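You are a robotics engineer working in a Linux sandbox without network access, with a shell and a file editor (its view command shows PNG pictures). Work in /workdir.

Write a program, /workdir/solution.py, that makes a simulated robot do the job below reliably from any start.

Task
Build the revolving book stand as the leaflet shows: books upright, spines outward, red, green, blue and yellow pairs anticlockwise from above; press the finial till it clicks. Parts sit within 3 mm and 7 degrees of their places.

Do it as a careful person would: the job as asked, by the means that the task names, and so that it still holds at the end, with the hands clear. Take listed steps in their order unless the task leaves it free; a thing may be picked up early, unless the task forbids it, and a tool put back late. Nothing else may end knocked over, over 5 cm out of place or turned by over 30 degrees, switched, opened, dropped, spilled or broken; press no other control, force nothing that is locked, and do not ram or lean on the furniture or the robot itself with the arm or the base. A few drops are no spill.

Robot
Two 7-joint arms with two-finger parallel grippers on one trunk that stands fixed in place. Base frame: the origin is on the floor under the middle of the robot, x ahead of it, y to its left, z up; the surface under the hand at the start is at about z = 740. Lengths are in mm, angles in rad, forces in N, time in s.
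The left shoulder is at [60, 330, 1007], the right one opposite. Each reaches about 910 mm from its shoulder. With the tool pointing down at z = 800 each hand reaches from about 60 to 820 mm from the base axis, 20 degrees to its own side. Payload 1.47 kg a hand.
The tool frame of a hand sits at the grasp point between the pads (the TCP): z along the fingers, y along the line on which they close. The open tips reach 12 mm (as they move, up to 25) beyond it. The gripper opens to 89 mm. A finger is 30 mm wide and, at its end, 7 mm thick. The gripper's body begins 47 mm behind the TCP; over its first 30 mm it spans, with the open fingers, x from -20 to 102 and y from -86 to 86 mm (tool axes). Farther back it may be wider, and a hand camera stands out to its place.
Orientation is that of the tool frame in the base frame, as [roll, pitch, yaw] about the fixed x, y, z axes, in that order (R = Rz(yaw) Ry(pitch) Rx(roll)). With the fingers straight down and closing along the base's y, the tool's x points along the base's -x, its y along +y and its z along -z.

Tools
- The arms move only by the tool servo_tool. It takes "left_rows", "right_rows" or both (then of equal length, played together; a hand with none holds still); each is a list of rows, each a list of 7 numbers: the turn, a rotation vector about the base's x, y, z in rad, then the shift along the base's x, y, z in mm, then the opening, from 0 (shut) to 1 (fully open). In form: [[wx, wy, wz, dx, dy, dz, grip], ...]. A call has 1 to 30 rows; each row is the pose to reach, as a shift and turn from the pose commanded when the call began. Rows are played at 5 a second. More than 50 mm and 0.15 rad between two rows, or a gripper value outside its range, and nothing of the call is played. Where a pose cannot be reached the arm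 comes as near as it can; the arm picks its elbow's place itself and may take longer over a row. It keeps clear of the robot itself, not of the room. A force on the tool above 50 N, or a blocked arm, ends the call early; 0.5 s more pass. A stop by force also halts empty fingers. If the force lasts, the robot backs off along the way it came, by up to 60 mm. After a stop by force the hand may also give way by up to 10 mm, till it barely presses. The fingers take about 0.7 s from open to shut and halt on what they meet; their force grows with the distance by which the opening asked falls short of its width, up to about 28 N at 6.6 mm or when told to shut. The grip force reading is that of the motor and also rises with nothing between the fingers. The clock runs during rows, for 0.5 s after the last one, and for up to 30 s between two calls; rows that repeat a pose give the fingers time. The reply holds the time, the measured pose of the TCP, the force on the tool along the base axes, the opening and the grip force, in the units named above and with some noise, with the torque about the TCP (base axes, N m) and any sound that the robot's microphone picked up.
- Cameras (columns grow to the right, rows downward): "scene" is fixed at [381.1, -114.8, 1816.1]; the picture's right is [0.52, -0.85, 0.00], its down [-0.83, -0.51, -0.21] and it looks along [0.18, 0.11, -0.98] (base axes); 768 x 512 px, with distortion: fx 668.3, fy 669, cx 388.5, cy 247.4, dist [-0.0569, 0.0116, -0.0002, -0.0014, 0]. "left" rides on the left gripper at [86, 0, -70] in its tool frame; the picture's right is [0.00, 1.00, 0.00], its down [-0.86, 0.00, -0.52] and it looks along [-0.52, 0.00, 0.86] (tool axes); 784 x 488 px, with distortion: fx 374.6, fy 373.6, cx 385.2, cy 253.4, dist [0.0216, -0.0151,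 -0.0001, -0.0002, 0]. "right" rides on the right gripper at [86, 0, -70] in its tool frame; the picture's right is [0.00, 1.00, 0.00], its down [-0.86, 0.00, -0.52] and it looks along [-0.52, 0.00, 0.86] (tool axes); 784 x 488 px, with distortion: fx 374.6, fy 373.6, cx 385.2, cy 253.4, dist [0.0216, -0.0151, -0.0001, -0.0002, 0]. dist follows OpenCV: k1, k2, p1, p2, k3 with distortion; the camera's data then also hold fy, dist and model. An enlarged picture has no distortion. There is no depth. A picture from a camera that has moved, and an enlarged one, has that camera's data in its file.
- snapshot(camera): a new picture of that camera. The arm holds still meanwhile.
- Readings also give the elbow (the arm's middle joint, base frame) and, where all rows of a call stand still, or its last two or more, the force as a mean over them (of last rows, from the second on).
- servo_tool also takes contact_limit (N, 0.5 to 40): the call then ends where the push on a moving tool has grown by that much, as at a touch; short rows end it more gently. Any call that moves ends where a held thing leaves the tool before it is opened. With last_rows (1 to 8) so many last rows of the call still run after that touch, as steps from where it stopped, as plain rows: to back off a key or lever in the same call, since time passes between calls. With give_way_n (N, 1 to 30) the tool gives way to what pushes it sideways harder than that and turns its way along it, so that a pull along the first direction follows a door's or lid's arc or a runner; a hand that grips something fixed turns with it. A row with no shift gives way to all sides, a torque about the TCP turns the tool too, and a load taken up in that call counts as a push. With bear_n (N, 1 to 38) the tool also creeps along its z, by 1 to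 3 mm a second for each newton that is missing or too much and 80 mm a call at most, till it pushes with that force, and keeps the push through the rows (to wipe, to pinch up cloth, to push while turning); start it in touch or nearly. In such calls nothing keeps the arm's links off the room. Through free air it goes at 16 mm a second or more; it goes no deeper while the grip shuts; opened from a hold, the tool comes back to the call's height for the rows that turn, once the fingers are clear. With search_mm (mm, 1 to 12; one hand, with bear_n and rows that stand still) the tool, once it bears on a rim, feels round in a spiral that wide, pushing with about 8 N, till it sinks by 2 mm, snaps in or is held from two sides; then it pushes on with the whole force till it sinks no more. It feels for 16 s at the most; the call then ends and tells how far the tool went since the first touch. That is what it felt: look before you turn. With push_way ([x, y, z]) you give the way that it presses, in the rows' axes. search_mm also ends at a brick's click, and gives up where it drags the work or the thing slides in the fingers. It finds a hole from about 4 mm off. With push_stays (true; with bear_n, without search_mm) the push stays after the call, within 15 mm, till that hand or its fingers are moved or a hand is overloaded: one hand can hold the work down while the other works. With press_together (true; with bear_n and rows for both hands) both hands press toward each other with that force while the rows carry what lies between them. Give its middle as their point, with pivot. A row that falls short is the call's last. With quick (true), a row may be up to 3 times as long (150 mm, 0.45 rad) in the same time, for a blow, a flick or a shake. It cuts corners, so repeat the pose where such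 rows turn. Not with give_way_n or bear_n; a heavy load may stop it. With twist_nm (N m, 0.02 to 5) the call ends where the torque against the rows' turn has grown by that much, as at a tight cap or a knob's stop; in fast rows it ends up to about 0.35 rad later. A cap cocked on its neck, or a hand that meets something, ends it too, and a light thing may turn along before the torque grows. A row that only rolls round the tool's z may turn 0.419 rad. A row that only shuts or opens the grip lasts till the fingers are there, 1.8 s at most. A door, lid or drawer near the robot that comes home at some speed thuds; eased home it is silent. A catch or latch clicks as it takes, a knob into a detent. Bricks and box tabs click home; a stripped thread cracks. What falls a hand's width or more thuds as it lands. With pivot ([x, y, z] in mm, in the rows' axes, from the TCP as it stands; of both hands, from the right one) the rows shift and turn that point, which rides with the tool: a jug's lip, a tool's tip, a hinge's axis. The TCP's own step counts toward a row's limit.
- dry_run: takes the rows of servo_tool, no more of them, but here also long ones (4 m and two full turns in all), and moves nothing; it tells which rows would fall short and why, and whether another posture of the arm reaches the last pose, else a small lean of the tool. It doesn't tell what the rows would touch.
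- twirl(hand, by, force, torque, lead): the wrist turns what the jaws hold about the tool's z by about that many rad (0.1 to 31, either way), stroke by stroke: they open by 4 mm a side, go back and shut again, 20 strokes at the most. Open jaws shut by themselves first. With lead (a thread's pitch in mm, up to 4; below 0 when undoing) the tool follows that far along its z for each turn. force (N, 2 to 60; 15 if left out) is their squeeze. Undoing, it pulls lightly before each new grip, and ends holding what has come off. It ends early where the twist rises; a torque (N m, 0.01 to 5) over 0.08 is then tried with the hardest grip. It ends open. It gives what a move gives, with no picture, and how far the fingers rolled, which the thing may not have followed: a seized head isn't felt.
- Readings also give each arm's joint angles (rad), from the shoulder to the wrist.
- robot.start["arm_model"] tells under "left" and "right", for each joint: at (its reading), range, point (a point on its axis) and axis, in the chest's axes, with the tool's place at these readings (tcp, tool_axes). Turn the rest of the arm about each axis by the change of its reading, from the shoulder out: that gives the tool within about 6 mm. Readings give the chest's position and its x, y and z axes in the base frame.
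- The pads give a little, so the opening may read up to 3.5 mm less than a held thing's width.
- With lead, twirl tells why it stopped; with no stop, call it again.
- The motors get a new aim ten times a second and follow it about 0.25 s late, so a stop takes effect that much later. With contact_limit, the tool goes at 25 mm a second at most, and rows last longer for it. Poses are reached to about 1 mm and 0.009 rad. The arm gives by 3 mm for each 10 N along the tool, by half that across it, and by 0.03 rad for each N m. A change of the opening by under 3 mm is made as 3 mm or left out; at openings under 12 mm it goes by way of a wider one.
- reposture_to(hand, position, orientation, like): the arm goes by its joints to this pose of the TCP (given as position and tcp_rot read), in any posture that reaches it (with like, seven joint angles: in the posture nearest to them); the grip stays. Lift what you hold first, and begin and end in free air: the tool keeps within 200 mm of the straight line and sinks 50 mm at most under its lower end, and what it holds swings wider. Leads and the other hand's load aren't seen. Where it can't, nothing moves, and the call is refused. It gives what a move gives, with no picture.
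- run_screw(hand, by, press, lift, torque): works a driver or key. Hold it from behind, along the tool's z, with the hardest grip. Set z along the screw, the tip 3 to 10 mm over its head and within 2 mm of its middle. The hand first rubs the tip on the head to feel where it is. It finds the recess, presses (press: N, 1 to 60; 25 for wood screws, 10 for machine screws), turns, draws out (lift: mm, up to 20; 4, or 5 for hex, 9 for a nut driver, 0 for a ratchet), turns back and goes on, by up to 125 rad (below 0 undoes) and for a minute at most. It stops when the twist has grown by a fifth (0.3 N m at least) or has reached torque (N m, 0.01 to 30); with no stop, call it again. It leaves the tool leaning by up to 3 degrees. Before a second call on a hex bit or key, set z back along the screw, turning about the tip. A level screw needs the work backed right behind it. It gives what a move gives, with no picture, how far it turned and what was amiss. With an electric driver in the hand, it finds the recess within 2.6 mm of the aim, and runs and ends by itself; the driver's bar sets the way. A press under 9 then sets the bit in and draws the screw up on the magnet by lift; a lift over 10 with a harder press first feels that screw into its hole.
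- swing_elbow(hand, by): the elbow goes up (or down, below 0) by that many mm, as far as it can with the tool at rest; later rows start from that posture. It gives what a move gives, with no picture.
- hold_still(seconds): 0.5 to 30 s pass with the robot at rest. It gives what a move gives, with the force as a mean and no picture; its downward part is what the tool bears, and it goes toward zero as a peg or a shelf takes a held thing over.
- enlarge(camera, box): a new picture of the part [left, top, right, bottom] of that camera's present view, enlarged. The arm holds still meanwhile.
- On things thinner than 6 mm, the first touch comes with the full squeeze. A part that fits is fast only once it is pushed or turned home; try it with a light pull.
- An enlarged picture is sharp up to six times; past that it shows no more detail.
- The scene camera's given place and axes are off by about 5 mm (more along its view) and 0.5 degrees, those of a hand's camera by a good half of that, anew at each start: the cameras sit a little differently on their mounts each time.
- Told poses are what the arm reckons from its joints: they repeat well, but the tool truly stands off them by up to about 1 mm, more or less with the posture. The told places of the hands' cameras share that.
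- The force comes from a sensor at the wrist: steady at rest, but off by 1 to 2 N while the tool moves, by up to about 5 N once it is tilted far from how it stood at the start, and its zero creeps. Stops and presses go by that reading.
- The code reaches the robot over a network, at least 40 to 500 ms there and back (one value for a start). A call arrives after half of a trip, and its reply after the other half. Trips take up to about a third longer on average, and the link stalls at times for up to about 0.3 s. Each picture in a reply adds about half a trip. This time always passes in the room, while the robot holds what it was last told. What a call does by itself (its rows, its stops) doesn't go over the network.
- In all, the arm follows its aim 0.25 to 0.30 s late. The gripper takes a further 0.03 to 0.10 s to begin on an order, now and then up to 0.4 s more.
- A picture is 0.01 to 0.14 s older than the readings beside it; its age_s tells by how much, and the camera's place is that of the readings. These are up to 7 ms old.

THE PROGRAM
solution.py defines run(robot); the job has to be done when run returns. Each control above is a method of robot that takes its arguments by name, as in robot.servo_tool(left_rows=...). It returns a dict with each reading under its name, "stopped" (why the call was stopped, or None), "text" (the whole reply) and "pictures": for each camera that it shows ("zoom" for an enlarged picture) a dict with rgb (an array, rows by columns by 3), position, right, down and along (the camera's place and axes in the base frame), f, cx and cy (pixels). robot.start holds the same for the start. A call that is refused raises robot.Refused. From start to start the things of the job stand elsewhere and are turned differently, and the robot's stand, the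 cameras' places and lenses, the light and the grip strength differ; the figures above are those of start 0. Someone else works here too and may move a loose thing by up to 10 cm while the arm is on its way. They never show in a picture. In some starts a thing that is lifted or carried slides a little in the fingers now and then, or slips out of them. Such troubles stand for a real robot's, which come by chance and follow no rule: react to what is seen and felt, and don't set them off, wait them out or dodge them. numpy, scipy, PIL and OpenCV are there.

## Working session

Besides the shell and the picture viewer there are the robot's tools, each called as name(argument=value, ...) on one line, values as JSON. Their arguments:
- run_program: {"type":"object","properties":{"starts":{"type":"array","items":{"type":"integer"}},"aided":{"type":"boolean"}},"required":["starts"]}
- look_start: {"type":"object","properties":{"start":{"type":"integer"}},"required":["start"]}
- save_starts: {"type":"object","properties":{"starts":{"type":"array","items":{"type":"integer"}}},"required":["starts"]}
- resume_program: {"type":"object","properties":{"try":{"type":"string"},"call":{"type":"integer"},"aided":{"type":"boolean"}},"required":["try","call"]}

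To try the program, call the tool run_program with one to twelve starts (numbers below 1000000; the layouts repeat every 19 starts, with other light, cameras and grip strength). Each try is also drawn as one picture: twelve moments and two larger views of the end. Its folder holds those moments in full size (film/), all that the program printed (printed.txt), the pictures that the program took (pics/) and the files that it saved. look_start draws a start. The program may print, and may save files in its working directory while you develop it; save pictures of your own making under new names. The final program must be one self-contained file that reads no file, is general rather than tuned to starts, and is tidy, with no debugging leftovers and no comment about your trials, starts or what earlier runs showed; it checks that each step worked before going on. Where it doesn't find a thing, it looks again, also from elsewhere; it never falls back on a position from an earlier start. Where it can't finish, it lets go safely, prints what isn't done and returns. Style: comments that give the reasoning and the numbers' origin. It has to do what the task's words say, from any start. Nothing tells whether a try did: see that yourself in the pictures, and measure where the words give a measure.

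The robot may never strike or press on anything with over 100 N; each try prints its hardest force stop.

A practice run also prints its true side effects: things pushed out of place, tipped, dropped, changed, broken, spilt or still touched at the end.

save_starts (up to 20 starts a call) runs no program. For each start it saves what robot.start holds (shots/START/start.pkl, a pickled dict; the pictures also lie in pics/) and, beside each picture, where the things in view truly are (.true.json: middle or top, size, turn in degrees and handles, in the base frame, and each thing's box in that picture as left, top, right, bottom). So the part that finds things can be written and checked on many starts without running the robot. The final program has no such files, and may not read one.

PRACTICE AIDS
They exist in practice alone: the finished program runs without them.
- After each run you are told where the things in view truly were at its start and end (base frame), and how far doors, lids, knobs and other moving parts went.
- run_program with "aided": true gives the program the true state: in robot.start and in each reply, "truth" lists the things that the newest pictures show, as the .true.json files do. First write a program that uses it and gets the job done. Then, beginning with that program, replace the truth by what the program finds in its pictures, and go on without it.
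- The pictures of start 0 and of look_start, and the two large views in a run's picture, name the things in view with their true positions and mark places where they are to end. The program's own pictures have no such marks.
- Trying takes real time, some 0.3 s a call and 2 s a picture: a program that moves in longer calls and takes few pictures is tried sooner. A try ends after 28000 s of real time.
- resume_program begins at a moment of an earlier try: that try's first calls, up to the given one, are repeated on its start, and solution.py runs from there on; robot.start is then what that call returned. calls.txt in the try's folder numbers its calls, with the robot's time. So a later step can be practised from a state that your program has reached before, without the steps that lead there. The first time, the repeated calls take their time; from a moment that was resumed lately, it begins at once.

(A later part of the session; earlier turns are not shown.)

```bash
cd /workdir && cat src/20_hand.py src/25_grasp.py
```

```text
# ---------------------------------------------------------------------------------------------
# One arm with its gripper and camera.
# ---------------------------------------------------------------------------------------------

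# Fingertips and loads cross the table at this height, which clears the finished stand.
CROSSING = SPINDLE_TOP + 25


class Hand:
    """One arm, moved by whole poses in the base frame."""

    def __init__(self, robot, side):
        self.robot, self.side, self.sign = robot, side, 1 if side == "left" else -1
        self.mount = Pose()             # how the camera truly sits, in its told axes
        self.balance = np.ones(3)
        self.thing = self.held = None   # the load, and its pose in the tool frame
        self.grasp = self.trace = None  # how it was taken, and where its edges showed just then
        self.asked_opening = FULL_OPENING
        self.clicked = False
        self.read(robot.start)
        self.aim = self.pose            # rows count from the commanded pose, so it is tracked here
        self.wide = View(robot.start["pictures"][side], self)
        self.from_camera = self.wide.told.inverse() @ self.pose

    def read(self, reply):
        def value(name):
            return reply[f"{self.side}_{name}"]
        self.reply = reply
        self.note(Pose(value("position"), Rotation.from_euler("xyz", value("tcp_rot")).as_matrix()))
        self.force = np.array(value("ft_force"), float)
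        self.opening = float(value("opening"))
        self.joints = np.array(value("joint angles"), float)
        self.clicked |= any(sound in str(reply.get("heard")) for sound in ("snap", "click"))

    def note(self, pose):
        self.pose = pose
        if self.thing:
            self.thing.pose = pose @ self.held

    def look(self, points=None):
        """A new view. The arm still settles by some 0.3 mm after a move, which the camera's place tells."""
        picture = self.picture(points)
        camera = camera_pose(picture)
        self.from_camera = self.from_camera.toward(camera.inverse() @ self.pose, 0.1)
        self.note(camera @ self.from_camera)
        return View(picture, self)

    def picture(self, points):
        """Enlarged round the given points, if there are any."""
        if points is not None:
            pixels = self.wide.project((self.wide.tool @ self.pose.inverse())(points))
            size = np.array(self.wide.size, float)
            low, high = np.clip(pixels.min(0) - 25, 0, size), np.clip(pixels.max(0) + 25, 0, size)
            half = size / 2 * max(((high - low) / size).max(), 1 / 6)
            if half[0] < 0.45 * size[0]:
                middle = np.clip((low + high) / 2, half, size - half)
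                box = np.r_[middle - half, middle + half].tolist()
                return self.robot.enlarge(camera=self.side, box=box)["pictures"]["zoom"]
        return self.robot.snapshot(camera=self.side)["pictures"][self.side]

    def bearing(self, point):
        d = point - SHOULDER[self.side]
        return np.arctan2(d[1], d[0])

    def beside(self, tool, by):
        """The pose shifted along its closing line, to the side nearer the shoulder."""
        return tool.shifted(tool.R[:, 1] * np.copysign(by, tool.R[:, 1] @ (SHOULDER[self.side] - tool.p)))

    def spare_reach(self, tool):
        """By the arm's model the wrist lies 247 mm behind the TCP and 76 mm toward the shoulder,
        and at most 649 mm from it."""
        along, way = tool.R[:, 2], tool.p - 247 * tool.R[:, 2] - SHOULDER[self.side]
        return 649 - np.hypot(way @ along, norm(np.cross(way, along)) - 76)

    def within_reach(self, tool):
        for _ in range(3):
            tool = tool.shifted(turn_z(self.bearing(tool.p))[:, 0] * min(self.spare_reach(tool) - 6, 0))
        return tool

    def wrist(self, tool=None):
        """The last joint's angle, anticlockwise from above, now or foreseen for a pose. It is zero
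        with the camera facing away from the forearm and ends at 3.05 rad either way."""
        now = self.joints[6] * self.sign
        if tool is None:
            return now
        return wrap(now + tool.yaw - self.aim.yaw - self.bearing(tool.p) + self.bearing(self.aim.p))

    def strain(self, tool):
        """How awkward a pose is. The wrist bends with ease only to point the tool away from the arm."""
        ahead, aside, _ = tool.R[:, 2] @ turn_z(self.bearing(tool.p))
        return abs(self.wrist(tool)) + 3 * abs(aside) + 6 * max(-ahead, 0)

    def room(self, points, tool, opening):
        """The least margin of a pose, up to 15 mm: to these points, the table, and the arm's limits."""
        own = tool.inverse()(points)
        near = np.vstack([points[((own > (-68, -101, -315)) & (own < (125, 101, 40))).all(1)], np.zeros(3)])
        return min(15, gap_to(near, tool, finger_boxes(opening) + BODY_BOXES), lowest(tool, BODY_BOXES) - TRAY,
                   self.spare_reach(tool) - 4, 50 * (2.95 - abs(self.wrist(tool))))

    def play(self, poses, **options):
        """Plays poses as rows; True if a touch or a force stopped them."""
        while poses:
            # 20 rows keep a call's turn under half a revolution, where rotation vectors wrap.
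            part, poses, start = poses[:20], poses[20:], self.aim
            rows = np.array([np.r_[turn_vector(q.R @ start.R.T).round(3), (q.p - start.p).round(1),
                                   self.asked_opening / FULL_OPENING] for q in part])
            self.read(self.robot.servo_tool(**{f"{self.side}_rows": rows.tolist()}, **options))
            by, shift, stopped = rows[-1, :3], rows[-1, 3:6], self.reply["stopped"] or ""
            if self.thing and (self.opening < self.grasp.width / 2 or "left the tool" in stopped):
                thing, self.thing, self.aim = self.thing, None, self.pose
                raise Trouble(f"the {thing} slipped out of the fingers")
            if stopped and "contact_limit" not in options:
                self.aim = self.pose
            else:
                # After a touch the commanded pose lies on the line, as far along as the tool got.
                share = (self.pose.p - start.p) @ shift / (shift @ shift + 1e-9) if stopped else 1
                self.aim = Pose(start.p + share * shift, turn(np.clip(share, 0, 1) * by) @ start.R)
            if stopped:
                return True
        return False

    def leg(self, start, stop, speed, via=()):
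        """A way in steps of one row, turning in the sense that keeps the wrist off its end."""
        by = self.wrist(stop) - self.wrist(start) + self.bearing(stop.p) - self.bearing(start.p)
        lean = turn_vector(turn_z(-by) @ stop.R @ start.R.T)
        corners = np.vstack([start.p, *via, stop.p])
        run = np.r_[0, np.linalg.norm(np.diff(corners, axis=0), axis=1).cumsum()]
        count = int(max(run[-1] / (speed / 5), np.hypot(by, norm(lean)) / 0.14)) + 1
        return [self.within_reach(Pose([np.interp(share * run[-1], run, axis) for axis in corners.T],
                                       turn_z(share * by) @ turn(share * lean) @ start.R))
                for share in np.arange(1, count + 1) / count]

    def go(self, *stops, via=(), speed=220.0, opening=None):
        """Moves through free air; `via` are points on the way to the first stop."""
        if opening is not None:
            self.asked_opening = opening
        poses, force = self.leg(self.aim, stops[0], speed, via), self.force
        poses += [pose for start, stop in zip(stops, stops[1:]) for pose in self.leg(start, stop, speed)]
        for _ in range(2):
            if self.play(poses + poses[-1:]):
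                raise Trouble(f"the {self.side} arm was stopped: {self.reply['stopped']}")
            if norm(self.pose.p - self.aim.p) < 5 and self.pose.angle_to(self.aim) < 0.04:
                # Readings scatter round the commanded pose, so leaning on them keeps the reckoning true.
                self.aim = self.aim.toward(self.pose, 0.15)
                return
            self.aim = self.pose
            if norm(self.force - force) > 8:
                raise Trouble(f"the {self.side} arm met something")
            poses = self.leg(self.aim, stops[-1], speed / 2)
        raise OutOfReach(f"the {self.side} arm fell short of its aim")

    def feel(self, tool, speed, limit):
        """Moves until the push has grown by `limit`; True if it did."""
        return self.play(self.leg(self.aim, tool, speed), contact_limit=limit)

    def set_opening(self, opening):
        self.asked_opening = min(opening, FULL_OPENING)
        self.play([self.aim])

    def lifted(self, tool, level=CROSSING):
        """The pose raised till fingers, camera and load are above a level."""
        low = lowest(tool, finger_boxes(18) + BODY_BOXES)
        if self.thing:
            low = min(low, self.thing.at(tool @ self.held).bottom)
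        return tool.shifted(UP * max(level - low, 0))

    def rise(self, level=CROSSING):
        if self.lifted(self.aim, level).p[2] > self.aim.p[2] + 1:
            self.go(self.lifted(self.aim, level))

    def travel(self, tool, opening=None):
        """Up, across and down. The arm's spare joint creeps, most of all in tilted work. It is set
        right on the way, higher up and nearer the robot, where the hand has room to swing."""
        self.rise()
        if max(abs(self.joints[[2, 4]])) > 0.9 and tool.R[2, 2] < -0.99 and not self.thing:
            clear = tool_pose([min(self.aim.p[0], 450), self.aim.p[1], 1020], heading_of(self.aim))
            self.play(self.leg(self.aim, clear, 200))
            self.straighten(clear)
        above = self.lifted(tool)
        self.go(above, above, tool, opening=opening)

    def straighten(self, tool):
        """Goes by the joints to a pose, with the elbow upright over the arm."""
        bearing = self.bearing(tool.p)
        like = [-self.sign * bearing, 0.0, 0.0, 2.0, 0.0, 1.0, self.sign * wrap(heading_of(tool) - bearing)]
        try:
            self.read(self.robot.reposture_to(
                hand=self.side, position=tool.p.tolist(), like=[float(a) for a in like],
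                orientation=Rotation.from_matrix(tool.R).as_euler("xyz").tolist()))
            self.aim = self.pose if self.reply["stopped"] else tool
        except self.robot.Refused:
            self.go(tool)

    def hold(self, pose):
        """Notes that the load is now at this pose."""
        self.thing.pose, self.held = pose, self.pose.inverse() @ pose

    def holding_at(self, goal):
        """The tool's pose that puts the load at `goal`."""
        return goal @ self.held.inverse()

    def settle(self, goal, within=0.6):
        """Brings the load's underside to `goal`. The joints move in steps worth up to 1 mm, while
        the readings are good to 0.1 mm, so the aim is nudged till a step falls near enough."""
        self.go(self.holding_at(goal), speed=120)
        for _ in range(4):
            miss = at_height(goal.p - self.thing.pose.p, 0)
            if norm(miss) < within:
                break
            self.play([self.aim.shifted(0.5 * miss)])

    def lower(self, z, limit=4.0):
        """Lowers the load till it rests, which should be at the height `z`. Stops come 0.3 s late,
        so the first and last millimetres, where a touch is likely, go slowly."""
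        for stop, speed, push in ((max(self.thing.pose.p[2] - 9, z + 4), 7, limit), (z + 4, 25, 2 * limit),
                                  (z - 4, 7, limit)):
            way = self.thing.pose.p[2] - stop
            if way > 1 and self.feel(self.aim.shifted(-UP * way), speed, push):
                break

    def release(self, opening=None):
        self.thing = None
        self.set_opening(opening or self.grasp.opening)
# ---------------------------------------------------------------------------------------------
# Ways to take hold of things.
# ---------------------------------------------------------------------------------------------

# For a standing part: its width where it is gripped, the opening on the way there, and how high
# above its underside the fingertips end.
GRIPS = {FOOT: (8, 30, 105), RING: (36, 46, 1.2), LOWER_DECK: (31, 48, 70), PARTITION: (5, 17, 63),
         POST: (13, 28, 70), BOOK: (24, 33, 52), TOP_DECK: (36, 50, 9.5), FINIAL: (22, 31, 2)}
# The ribbed fingers do not fit between book and partition. So a book is held toward its spine,
# set down too far out (its middle still 6 mm inside the deck's edge) and then pushed in.
BOOK_GRIP, BOOK_OUT = 19.5, 24.0


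class Grasp(Pose):
    """A pose of the tool round a thing. `cost` marks a second choice, and `set_tilt` is the tilt
    of the hand at which the thing can be set down again."""

    def __init__(self, tool, width, opening, cost=0.0, set_tilt=0.0):
        super().__init__(tool.p, tool.R)
        self.width, self.opening, self.cost, self.set_tilt = width, opening, cost, set_tilt


def top_grasp(thing, heading, along=0.0, higher=0.0):
    """Fingers down along a standing thing; `heading` and `along` count from its own x."""
    width, opening, tips = GRIPS[thing.shape]
    return Grasp(thing.pose @ tool_pose([along, 0, tips + higher + tip_reach(width)], heading),
                 width, opening, cost=higher)


def plain_grasps(thing):
    ways = 24 if isinstance(thing.shape, Turned) else 4 if thing.shape in (LOWER_DECK, TOP_DECK) else 2
    return [top_grasp(thing, 2 * PI * k / ways) for k in range(ways) if thing.stands]


def book_grasps(book):
    return [top_grasp(book, heading, BOOK_GRIP, higher) for heading in (0, PI) for higher in (0, 8) if book.stands]


def post_grasps(post):
    """A post cannot be stood on the table, so one that has fallen goes into its hole with the hand tilted."""
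    return plain_grasps(post) if post.pose.R[2, 2] > 0.99 else any_grasps(post, [(UP, 0), (-UP, 0)])


def finial_grasps(finial):
    """A lying finial is taken by its base with the bulb toward the camera, so that swinging the
    camera up stands it upright. Starting 0.26 rad backward keeps the palm off the top deck, and
    the fingers' edges end only 5.5 mm under the finial."""
    if abs(finial.pose.R[2, 2] + FINIAL_DROOP) > 0.15:
        return plain_grasps(finial)
    level = finial.pose @ Pose([0, 0, 7], turn([0, -PI / 2 - FINIAL_DROOP, 0]))
    return [Grasp(level @ tool_pose([0, 0, 0], 0.0, -0.26) @ Pose([3, 0, -20.5]), *GRIPS[FINIAL][:2])]


def ways_to_rest(thing):
    """Directions of a thing that may point up when it is put down, each with a cost."""
    if isinstance(thing.shape, Turned):
        lying = -np.eye(3)[0]
        return [(up, 0) for up in {RING: (UP, -UP), FINIAL: (UP, lying), POST: (lying,)}[thing.shape]]
    sideways = [(side * axis, 14) for axis in np.eye(3)[:2] for side in (1, -1)]
    return sideways + [(UP, 0), (-UP, 0 if thing.shape in SAME_UPSIDE_DOWN else 20)]


def pinch_face(shape, axis):
    """Points 1.5 mm apart, midway between the pads, where a pinch along one of its axes holds a part."""
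    face = shape.middle + grid(*[[0] if k == axis else np.linspace(-size, size, int(size / 0.75) + 1)
                                 for k, size in enumerate(shape.size / 2)])
    if isinstance(shape, Turned):
        radius = np.interp(face[:, 2], *shape.profile.T)
        face = face[(np.hypot(face[:, 0], face[:, 1]) < 2.5) & (radius > radius.max() - 0.6)]
    return face


def any_grasps(thing, rests=None):
    """Ways to pinch a thing however it lies, such that it can be put down in one of `rests`.
    Near the table the hand can tilt from 0.87 rad camera down to 1.2 rad camera up, so a pinch at one
    tilt and a release at another give the thing a quarter turn."""
    shape, grasps = thing.shape, plain_grasps(thing)
    if shape in (FOOT, LOWER_DECK, TOP_DECK):
        return grasps
    floor, cloud = thing.bottom + 1.2, thing.cloud
    pinches = list(enumerate(thing.pose.R.T))
    if isinstance(shape, Turned) and thing.stands:
        pinches = [(1, thing.pose.R @ turn_z(k * PI / 6)[:, 1]) for k in range(6)]
    for (axis, closing), side, tilt in itertools.product(pinches, (1, -1), (0, -0.45, 0.4, 0.75, 1.05)):
        closing, width = side * closing, shape.size[axis]
        if width > 75 or abs(closing[2]) > 0.72:
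            continue
        down = unit(closing * closing[2] - UP)
        across = np.cross(closing, down)
        R = np.c_[across, closing, down] @ turn([0, tilt, 0])
        ups = [(cost, thing.pose.R @ up) for up, cost in rests or ways_to_rest(thing)]
        ways = [(cost, np.arctan2(up @ R[:, 0], -up @ R[:, 2]), up) for cost, up in ups if abs(up @ closing) < 0.01]
        ways = [(cost + 2 * abs(then - 0.15), then, up) for cost, then, up in ways if -0.87 < then < 1.2]
        if not ways:
            continue
        cost, set_tilt, up = min(ways, key=lambda way: way[0])
        face = thing.pose(pinch_face(shape, axis))
        pads = box_corners(((-15, -width / 2 - 11, -38), (15, width / 2 + 11, 0))) @ R.T
        for along, depth in itertools.product((0, -6, 6, -12, 12, -20, 20), (7, 20)):
            # The fingertips' lowest corner goes `depth` under the face's top, but not into the floor.
            tips = face.mean(0) + along * across + 15 * np.clip(2 * tilt, -1, 1) * R[:, 0]
            tips = tips + down * ((face @ down).min() + depth - ((tips + pads) @ down).max())
            tips = tips + down / down[2] * max(floor - (tips + pads)[:, 2].min(), 0)
            x, _, z = ((face - tips) @ R).T
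            held = face[(abs(x) < 15) & (z < 0) & (z > -38)]
            if len(held) >= 8 and ((tips + pads) @ up).min() > (cloud @ up).min() + 0.8:
                shaky = 25 / np.sqrt(len(held)) + 0.1 * norm(held.mean(0) - thing.middle) + 2 * abs(tilt)
                grasps.append(Grasp(Pose(tips - tip_reach(width) * R[:, 2], R), width, width + 9, cost + shaky, set_tilt))
    return grasps
```

```bash
cd /workdir && cat src/30_bench.py
```

```text
# ---------------------------------------------------------------------------------------------
# The workbench: what stands where, and taking things up.
# ---------------------------------------------------------------------------------------------

# Where the TCP goes (x, y, heading) for the pictures that cover each arm's half of the table.
LOOKOUTS = {"left": [(330, 290, -0.4), (400, 20, 0.3), (580, 130, 0.0), (520, 330, -1.5)],
            "right": [(330, -480, 0.4), (330, -200, -0.3), (600, -250, 0.0), (530, -520, 1.5)]}
FINDERS = {FOOT: find_foot, LOWER_DECK: find_lower_deck, TOP_DECK: find_top_deck, PARTITION: find_partitions,
           RING: find_ring, FINIAL: find_finial, BOOK: find_books, POST: find_posts}
PARTS_OF = {"left": list(FINDERS)[:6], "right": list(FINDERS)[6:]}
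KIT = ([(shape, None) for shape in [FOOT, RING, LOWER_DECK, TOP_DECK, FINIAL] + [PARTITION, POST] * 4]
       + [(BOOK, cover) for cover in PAIRS * 2])
# The support of a fit from which a thing counts as seen, and the least that will do with other signs.
SEEN, FAINT = 0.45, 0.27


def rest(thing, eye):
    """Pictures tell lean and distance least well, so a thing that is nearly level at nearly the
    height of a known surface is put there, along the line of sight. Posts lean in their rack."""
    racked = thing.shape is POST and thing.stands
    if norm(thing.slant) < 0.035 and not racked:
        thing.turn_by(thing.slant)
    above = min((thing.bottom - level for level in (TABLE, TRAY + 2 * racked, DECK_SEAT + PLATE)), key=abs)
    if abs(above) < 4:
        way = thing.middle - eye
        thing.pose = thing.pose.shifted(-above * way / way[2])


class Bench:
    def __init__(self, robot):
        self.robot, self.left, self.right = robot, Hand(robot, "left"), Hand(robot, "right")
        self.loose, self.built = [], []
        self.overviews = {"left": [], "right": []}
        self.table = None
        self.deck = None                    # the lower deck, once it is on the spindle
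        self.working = self.trying = None   # the arm at work, and the grasp it is going for
        # Within one step: where a lost part may well be, grasps that failed, places that proved empty.
        self.hints, self.tried, self.doubted = [], [], []

    @property
    def spindle(self):
        return next((thing.pose.p for thing in self.others() if thing.shape is FOOT), np.zeros(3))

    def loose_ones(self, shape, cover=None):
        return [thing for thing in self.loose if thing.shape is shape and cover in (None, thing.cover)]

    def others(self, *things):
        return [other for other in self.loose + self.built if other not in things]

    def obstacles(self, *ignored):
        return np.vstack([thing.cloud for thing in self.others(*ignored) + self.table.fixtures])

    def missing(self):
        return list((Counter(KIT) - Counter((thing.shape, thing.cover) for thing in self.others())).elements())

    def use(self, hand):
        """Only one arm works at a time; the other waits at its own side of the table."""
        if self.working not in (None, hand):
            self.park(self.working)
        self.working = hand

    def park(self, hand):
        hand.travel(tool_pose([300, 570 * hand.sign, 1060], 0.0))

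    # ----- Looking -----

    def fit(self, thing, views, shift, rise, lean, yaw, guess=None):
        """Fits a thing whose place, height, lean and yaw are known to about these amounts."""
        guess = thing.at(guess or thing.pose)
        spread = np.sqrt(np.square([[shift, shift, rise], [lean, lean, yaw]]) @ guess.pose.R ** 2).ravel()
        spread[5] *= not isinstance(thing.shape, Turned)
        near = [other for other in self.others(thing, self.working.thing) if norm(other.middle - guess.middle) < 170]
        return best_fit(thing.shape, guess.pose, views, spread, thing.shape.middle, near)

    def recognise(self, thing, views, doubt=3.0, fallen=False):
        """Fits a thing that is known to within `doubt` mm and returns the support."""
        guesses, lean, yaw = [thing.pose], 0.015 if thing.shape in (POST, PARTITION) else 0.004, 0.015 * doubt
        if fallen or norm(thing.slant) > 0.03:
            lean = yaw = 0.1 if fallen else yaw
        if thing.shape is FINIAL and not fallen:
            # It is too small to tell from afar which way round it lies.
            floor = at_height(thing.middle, thing.bottom)
            guesses, yaw = guesses + [upright(floor)] + [lying_finial(floor, k * PI / 3) for k in range(6)], 0.35
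        fit = max((self.fit(thing, views, doubt, 3, lean, yaw, guess) for guess in guesses), key=lambda f: f.support)
        if fit.support > FAINT:
            thing.pose = fit.pose
            thing.simplify()
        return fit.support

    def read_book(self, book, views):
        """Tells a book's cover, turns its pose the right way round and up, and returns the support."""
        screens, lean, ways = self.others(book), 0.004 if norm(book.slant) < 0.03 else 0.03, []
        book.cover = cover_of(book, views, screens)
        if not book.cover:
            return 0.0
        for way in (book.at(book.pose), book.at(book.pose @ upright([-2.2, 0, 0], PI))):
            if label_is_low(way, views, screens):
                way.turn_by([PI, 0, 0])
            ways.append(self.fit(book, views, 1.5, 2, lean, 0.03, way.pose))
        fit = max(ways, key=lambda fit: fit.support + 0.3 * spine_evidence(book.at(fit.pose), views, screens))
        book.pose = fit.pose
        return fit.support

    def take_stock(self, views, shapes, fallen=False):
        """Looks for the missing things of these shapes: places that fit by colour, then by outline."""
        for shape in shapes:
            wanted = [cover for kind, cover in self.missing() if kind is shape]
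            if not wanted:
                continue
            plan = Plan(views, self.others(), self.table.area)
            trials = [(score, pose, False) for score, pose in FINDERS[shape](plan)]
            trials += [(0.55, hint.pose, False) for hint in self.hints if hint.shape is shape]
            for cover in set(wanted) if fallen else []:
                rivals = {other for _, other in self.missing()} - {cover, None}
                trials += [(score, pose, True) for score, pose in find_fallen(
                    Thing(shape, Pose(), cover), views, self.others() + self.table.fixtures, rivals, self.table.area)]
            rated = []
            for score, pose, anyhow in trials:
                thing = Thing(shape, pose)
                if not self.taken(thing):
                    support = self.recognise(thing, views, 3, anyhow)
                    if shape is BOOK and anyhow and support > FAINT:
                        support = self.read_book(thing, views)
                    # One view alone is easily fooled, as by a tray's rim seen end on.
                    score += support - 0.3 * max(1.8 - sum(view.sees(thing.cloud).mean() for view in views), 0)
                    score -= 0.15 * sum(norm(place - thing.middle) < 10 for place in self.doubted)
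                    if support > FAINT and score > 1.0:
                        rated.append((score, thing))
            found = []
            for _, thing in sorted(rated, key=lambda pair: -pair[0]):
                if len(found) < len(wanted) and not self.taken(thing):
                    found.append(thing)
                    self.loose.append(thing)
            for book in found if shape is BOOK else []:
                self.read_book(book, views)
                if not book.cover or sum(thing.cover == book.cover for thing in self.others()) > 2:
                    self.loose.remove(book)

    def taken(self, thing):
        """Whether a supposed thing is only a known one over again, or a drawing on the leaflet."""
        return any(distances(thing.middle[None], other.cloud)[0] < 8 if other.shape is LEAFLET
                   else norm(thing.middle - other.middle) < 20 and FOOT not in (other.shape, thing.shape)
                   for other in self.others() + self.table.fixtures if other.shape not in TRAYS)

    def restock(self, views, things, shapes, fallen):
        """Checks that these things are still where they were, and looks for those that are not."""
        for thing in things:
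            if self.recognise(thing, views) < SEEN:
                self.loose.remove(thing)
        self.take_stock(views, shapes, fallen)

    def survey(self, hand, attempt=0):
        """Looks over an arm's half of the table, on later attempts from other places."""
        self.use(hand)
        aside = turn_z(2.4 * attempt)[:, 1] * 50 * (attempt > 1)
        views = []
        for x, y, heading in LOOKOUTS[hand.side]:
            lookout = tool_pose(aside + [x, y, 1070], heading, CAMERA_TILT)
            if not views and not self.overviews[hand.side]:
                hand.straighten(lookout)
            hand.travel(lookout, opening=0)
            views.append(hand.look())
        hand.balance = np.median([view.felt_balance() for view in views], axis=0)
        self.overviews[hand.side] = views
        self.review(hand, attempt > 0)

    def review(self, hand, fallen=False):
        """Lists what an arm's overviews show: its own parts, or after a mishap any that are missing."""
        self.table = Table(self.overviews["left"] + self.overviews["right"])
        own = PARTS_OF[hand.side]
        self.restock(self.overviews[hand.side], [thing for thing in self.loose if thing.shape in own],
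                     FINDERS if fallen else own, fallen)

    def look_round(self, hand, place, attempt=0):
        """Looks at a place from four sides, and finds out afresh what lies there."""
        views, points = [], self.obstacles()
        headings = np.array([-2.3, -0.77, 0.77, 2.3]) + 0.45 * np.sin(2.4 * attempt)
        for heading in hand.bearing(place) + headings * (1 if hand.wrist() < 0 else -1):
            # From 40 mm aside, the shut fingers hide only what lies 100 mm beyond the place.
            with suppress(OutOfReach):
                self.view_from(hand, points, tool_pose(at_height(place, 960) + 40 * turn_z(heading)[:, 0], heading), 0)
            views.append(hand.look())
        if self.deck and norm((self.spindle - place)[:2]) < 220:
            self.see_stand(views)
        self.restock(views, [thing for thing in self.loose if norm((thing.middle - place)[:2]) < 140], FINDERS, True)

    def see_stand(self, views):
        """Measures the deck, which turns freely on its ring, with all that is on it; True if seen."""
        def likeness(pose):
            parts = [thing.at(pose @ thing.seat) for thing in self.built if thing.seat]
            return sum(np.r_[0, view.shows(part.colours[-1], part.cloud[part.cloud[:, 2] > TOP_SEAT - 35])].mean()
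                       + Fit(part.shape, part.pose, [view], np.zeros(6)).support for part in parts for view in views)

        fit = self.fit(self.deck, views, 0.8, 0.5, 0.004, 0.04)
        pose = fit.pose
        if fit.support < 0.6:
            fit = max((self.fit(self.deck, views, 3, 0.5, 0.004, 0.08, self.deck.pose @ upright([0, 0, 0], yaw))
                       for yaw in np.arange(-0.7, 0.71, 0.14)), key=lambda fit: fit.support)
            # The deck looks the same after a quarter turn, but what stands on it does not.
            pose = max((fit.pose @ upright([0, 0, 0], k * PI / 2) for k in range(4)),
                       key=lambda pose: likeness(pose) - 0.3 * pose.angle_to(self.deck.pose))
        if fit.support < SEEN:
            return False
        self.deck.pose = pose
        for thing in self.built:
            if thing.seat:
                thing.pose = pose @ thing.seat
        return True

    def view_from(self, hand, points, tool, opening):
        """Travels to a pose for a picture, drawing back from the leaflet if need be."""
        tool = hand.lifted(hand.within_reach(tool))
        while gap_to(points, tool, finger_boxes(opening) + BODY_BOXES) < 20:
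            tool = tool.shifted([-10, 0, 5])
        hand.travel(tool, opening=opening)

    def calibrate_on(self, hand, deck):
        """Looks at the lower deck from four sides and from one step back."""
        self.use(hand)
        bearing, height = hand.bearing(deck.pose.p), max(deck.pose.p[2] + 190, CROSSING + 25)
        fits = []
        for heading, back in ((-2.2, 0), (-0.7, 0), (0, 100), (0.8, 0), (2.3, 0)):
            place = at_height(deck.pose.p, height + back / 4) - back * turn_z(bearing)[:, 0]
            hand.travel(tool_pose(place, bearing + heading), opening=48)
            fits.append(self.fit(deck, [hand.look()], 5, 4, 0.01, 0.04))
            if fits[-1].support < 0.65:
                raise Trouble("the lower deck is not where it was seen")
            deck.pose = fits[-1].pose
        deck.pose, misfit = calibrate(hand, fits)
        if misfit > 0.7:
            hand.mount = Pose()
            raise Trouble("the views of the lower deck disagree")

    # ----- Taking things up and putting them down -----

    def rate_grasps(self, hand, grasps, points, least_room=1.5):
        """Those grasps that have room and have not failed twice, the best first, with their worth."""
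        rated = []
        for grasp in grasps:
            room = hand.room(points, grasp, grasp.opening)
            tries = sum(norm(grasp.p - other.p) < 12 and grasp.angle_to(other) < 0.4 for other in self.tried)
            if room > least_room and tries < 2:
                rated.append((min(room, 12) + 4 * min(room, 2.5) - grasp.cost - 6 * tries - hand.strain(grasp)
                              - 1.2 * abs(hand.wrist(grasp) - hand.wrist()), grasp))
        return sorted(rated, key=lambda pair: -pair[0])

    def choose(self, hand, thing, grasps):
        """Settles on a grasp; True if it is one of `grasps`, not just one to move the thing by."""
        points = self.obstacles(thing)
        wanted = self.rate_grasps(hand, grasps(thing), points)
        rated = wanted or self.rate_grasps(hand, any_grasps(thing), points, 0.5)
        self.trying = rated[0][1] if rated else None
        return bool(wanted)

    def sight(self, hand, thing, grasps):
        """Looks closely from beside and then from just above the grasp. Where the two lines of sight
        cross is the thing's height. The closer look comes last, as things may be moved meanwhile."""
        points, eyes, lines = self.obstacles(thing), [], []
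        for first in (True, False):
            self.choose(hand, thing, grasps)
            outward = np.arctan2(*(thing.middle - self.spindle)[1::-1]) + len(self.tried)
            grasp = self.trying or Grasp(tool_pose(thing.middle, outward), 30, 40)
            tool = tool_pose(at_height(grasp([0, 0, 20]), thing.top + 45), heading_of(grasp))
            if first:
                self.view_from(hand, points, hand.beside(tool, 45).shifted(35 * UP), grasp.opening)
            else:
                while gap_to(points, tool, finger_boxes(grasp.opening) + BODY_BOXES) < 15:
                    tool = tool.shifted(5 * UP)
                hand.go(Pose(at_height(tool.p, hand.aim.p[2]), tool.R), tool, opening=grasp.opening)
            view, cover = hand.look(np.vstack([thing.cloud + 6 * first, thing.cloud - 6 * first])), thing.cover
            support = self.recognise(thing, [view], 3 if first else 1.5)
            if first and cover and support > FAINT:
                support = self.read_book(thing, [view])
            if support < SEEN or thing.cover != cover:
                self.loose.remove(thing)
                self.doubted.append(thing.middle)
                raise Trouble(f"the {thing.shape.name} is not where it was seen")
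            eyes.append(view.camera.p)
            lines.append(thing.middle - view.camera.p)
        share = np.linalg.lstsq(np.c_[lines[0], -lines[1]], eyes[1] - eyes[0], rcond=None)[0][1]
        thing.pose = thing.pose.shifted((share - 1) * lines[1])
        rest(thing, eyes[1])
        if hand.room(points, grasp, grasp.opening) < 5:
            view = hand.look()
            for other in self.others(thing, *self.built):
                if norm(other.middle - thing.middle) < 80 and self.recognise(other, [view], 1.5) > SEEN:
                    rest(other, view.camera.p)

    def pick(self, hand, thing):
        """Takes a thing by the chosen grasp and lifts it clear of its rack or neighbours."""
        grasp = self.trying
        if not grasp:
            raise Trouble(f"there is no room for the fingers round the {thing}")
        way = unit(UP - grasp.R[:, 1] * grasp.R[2, 1])
        ready = grasp.shifted(way / way[2] * (hand.aim.p[2] - 12 - grasp.p[2]))
        if hand.aim.angle_to(ready) > 0.2:
            ready = grasp.shifted(way / way[2] * (thing.top + 10 - lowest(grasp, finger_boxes(grasp.opening))))
            hand.travel(hand.lifted(ready), opening=grasp.opening)
            blocked = hand.feel(ready, 25, 5)
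        else:
            blocked = hand.go(ready, opening=grasp.opening)
        if blocked or (hand.feel(grasp, 25, 5) and (hand.pose.p - grasp.p) @ way > 2.5):
            raise Trouble(f"the fingers met something on their way to the {thing}")
        hand.set_opening(0)
        if abs(hand.opening - grasp.width) > 3.5:
            hand.set_opening(grasp.opening)
            raise Trouble(f"the fingers missed the {thing}")
        # The pads square the thing to the line on which they close, and centre it.
        closing = hand.pose.R[:, 1]
        thing.turn_by(np.cross(grasp.R[:, 1], closing) @ thing.pose.R)
        if thing.shape in SAME_UPSIDE_DOWN and thing.pose.R[:, 2] @ grasp.R[:, 2] > 0:
            thing.turn_by([0, PI, 0])
        hand.thing, hand.grasp, self.trying = thing, grasp, None
        hand.hold(thing.pose.shifted(closing * ((hand.pose.p - thing.middle) @ closing)))
        thing.home = thing.pose
        self.hints.append(thing.at(thing.home))
        self.trace_load(hand)
        hand.go(hand.aim.shifted(way * 25), speed=60)

    def take(self, hand, thing, grasps=plain_grasps):
        """Takes a thing by one of `grasps`, after moving it or standing it up if none has room."""
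        for _ in range(4):
            self.sight(hand, thing, grasps)
            ready = self.choose(hand, thing, grasps)
            self.pick(hand, thing)
            if ready:
                return
            self.set_aside(hand, grasps)
            if thing.shape is BOOK and thing.home.R[2, 2] < 0.85:
                # Its label may have been out of sight while it lay.
                hand.travel(thing.pose @ tool_pose([90, 0, 200], 0.0) if thing.stands else hand.aim)
                self.read_book(thing, [hand.look(thing.cloud)])
        raise Trouble(f"the {thing} cannot be got ready")

    def fit_load(self, hand, shape, view, shift, swing):
        """Fits the load, which may have shifted along and swung about the tool's axes by so much."""
        spread = (np.array([shift, swing]) @ abs(hand.held.R)).ravel()
        return best_fit(shape, hand.thing.pose, [view], spread, hand.held.inverse()([0, 0, 15]))

    def trace_load(self, hand):
        """Notes where the load's crosswise edges show before it is lifted, to tell a slide by."""
        shape = hand.thing.shape
        fit = self.fit_load(hand, shape, hand.look(hand.thing.cloud), [0.4, 0.5, 0.4], [0.005] * 3)
        edges = shape.edges
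        if fit.support > SEEN:
            hand.hold(fit.pose)
            edges = fit.traced()
        hand.trace = Shape(shape.name, None, [edges[abs(edges[:, 3:] @ hand.held.R[1]) > 0.6]], [], shape.boxes)

    def see_load(self, hand):
        """Measures how the load sits now. Edges abound, so a slide down, a sag or both at once is
        believed only if it explains several further samples for each freedom that it takes."""
        view, rated = hand.look(hand.thing.cloud), []
        for doubt, along, down, sag in ((0, 0.2, 0.2, 0.002), (4, 0.2, 4, 0.002), (5, 0.4, 0.4, 0.07), (10, 3, 4, 0.07)):
            fit = self.fit_load(hand, hand.trace, view, [along, 0, down], [0, sag, 0])
            rated.append(((~fit.met).sum() + doubt if len(fit.met) else 999, fit.pose))
            if rated[-1][0] <= doubt + 4:
                break
        hand.hold(min(rated, key=lambda pair: pair[0])[1])
        fit = self.fit_load(hand, hand.thing.shape, view, [0, 0.4, 0], [0.005, 0, 0.005])
        if fit.support < FAINT:
            raise Trouble(f"the {hand.thing} does not sit in the fingers as it should")
        hand.hold(fit.pose)

    def put(self, hand, z, limit):
        """Lowers the load till it rests; True if that is at the height `z`. One that seems to stop
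        short may only have slid down in the fingers."""
        hand.lower(z, limit)
        if hand.thing.pose.p[2] > z + 2.5:
            self.see_load(hand)
        return hand.thing.pose.p[2] < z + 3

    def set_down(self, hand, goal):
        hand.travel(hand.lifted(hand.holding_at(goal)))
        if not hand.feel(hand.holding_at(goal.shifted(UP * 24)), 25, 6):
            hand.settle(goal.shifted(UP * 22))
            hand.lower(goal.p[2], 3)
        hand.release()
        hand.go(hand.aim.shifted(UP * 30), speed=60)
        hand.rise()

    def spots(self, foot=None):
        """Places on the table, and how much bare felt there is round each."""
        places, bare = self.table.spots(foot)
        return places, np.minimum(bare, distances(places, self.obstacles(foot, self.working.thing)))

    def set_aside(self, hand, grasps):
        """Puts the load on a roomy spot, away from the stand to be, turned so that `grasps` suit it."""
        thing, (places, bare) = hand.thing, self.spots()
        points = np.vstack([self.obstacles(thing)] + [TOP_DECK.cloud + at_height(self.spindle, z)
                                                      for z in np.linspace(DECK_SEAT, TOP_SEAT, 3)])
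        lack = (3 * np.maximum(thing.shape.size.max() / 2 + 20 - bare, 0)
                + np.maximum(200 - distances(places, self.spindle[None]), 0)
                + np.maximum(90 - distances(places, points[points[:, 2] > DECK_SEAT + 8]), 0)
                + np.maximum(abs(distances(places, SHOULDER[hand.side][None]) - 470) - 160, 0)
                + 0.02 * distances(places, thing.middle[None]))
        rated = []
        for _ in range(6):
            place, least = places[lack.argmin()], lack.min()
            lack[distances(places, place[None]) < 60] = 999
            for heading in np.arange(12) * PI / 6:
                tool = tool_pose(place, heading, hand.grasp.set_tilt)
                there = thing.at(tool @ hand.held)
                tool = tool.shifted(place - at_height(there.middle, there.bottom))
                there = thing.at(tool @ hand.held)
                there.simplify()
                room, later = hand.room(points, tool, hand.grasp.opening), self.rate_grasps(hand, grasps(there), points)
                rated.append((room + 20 * min(room, 4) - hand.strain(tool) - 0.5 * least
                              + (later[0][0] if later else -15), tool))
        self.set_down(hand, max(rated, key=lambda pair: pair[0])[1] @ hand.held)
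        thing.simplify()
        rest(thing, thing.middle + UP)
```

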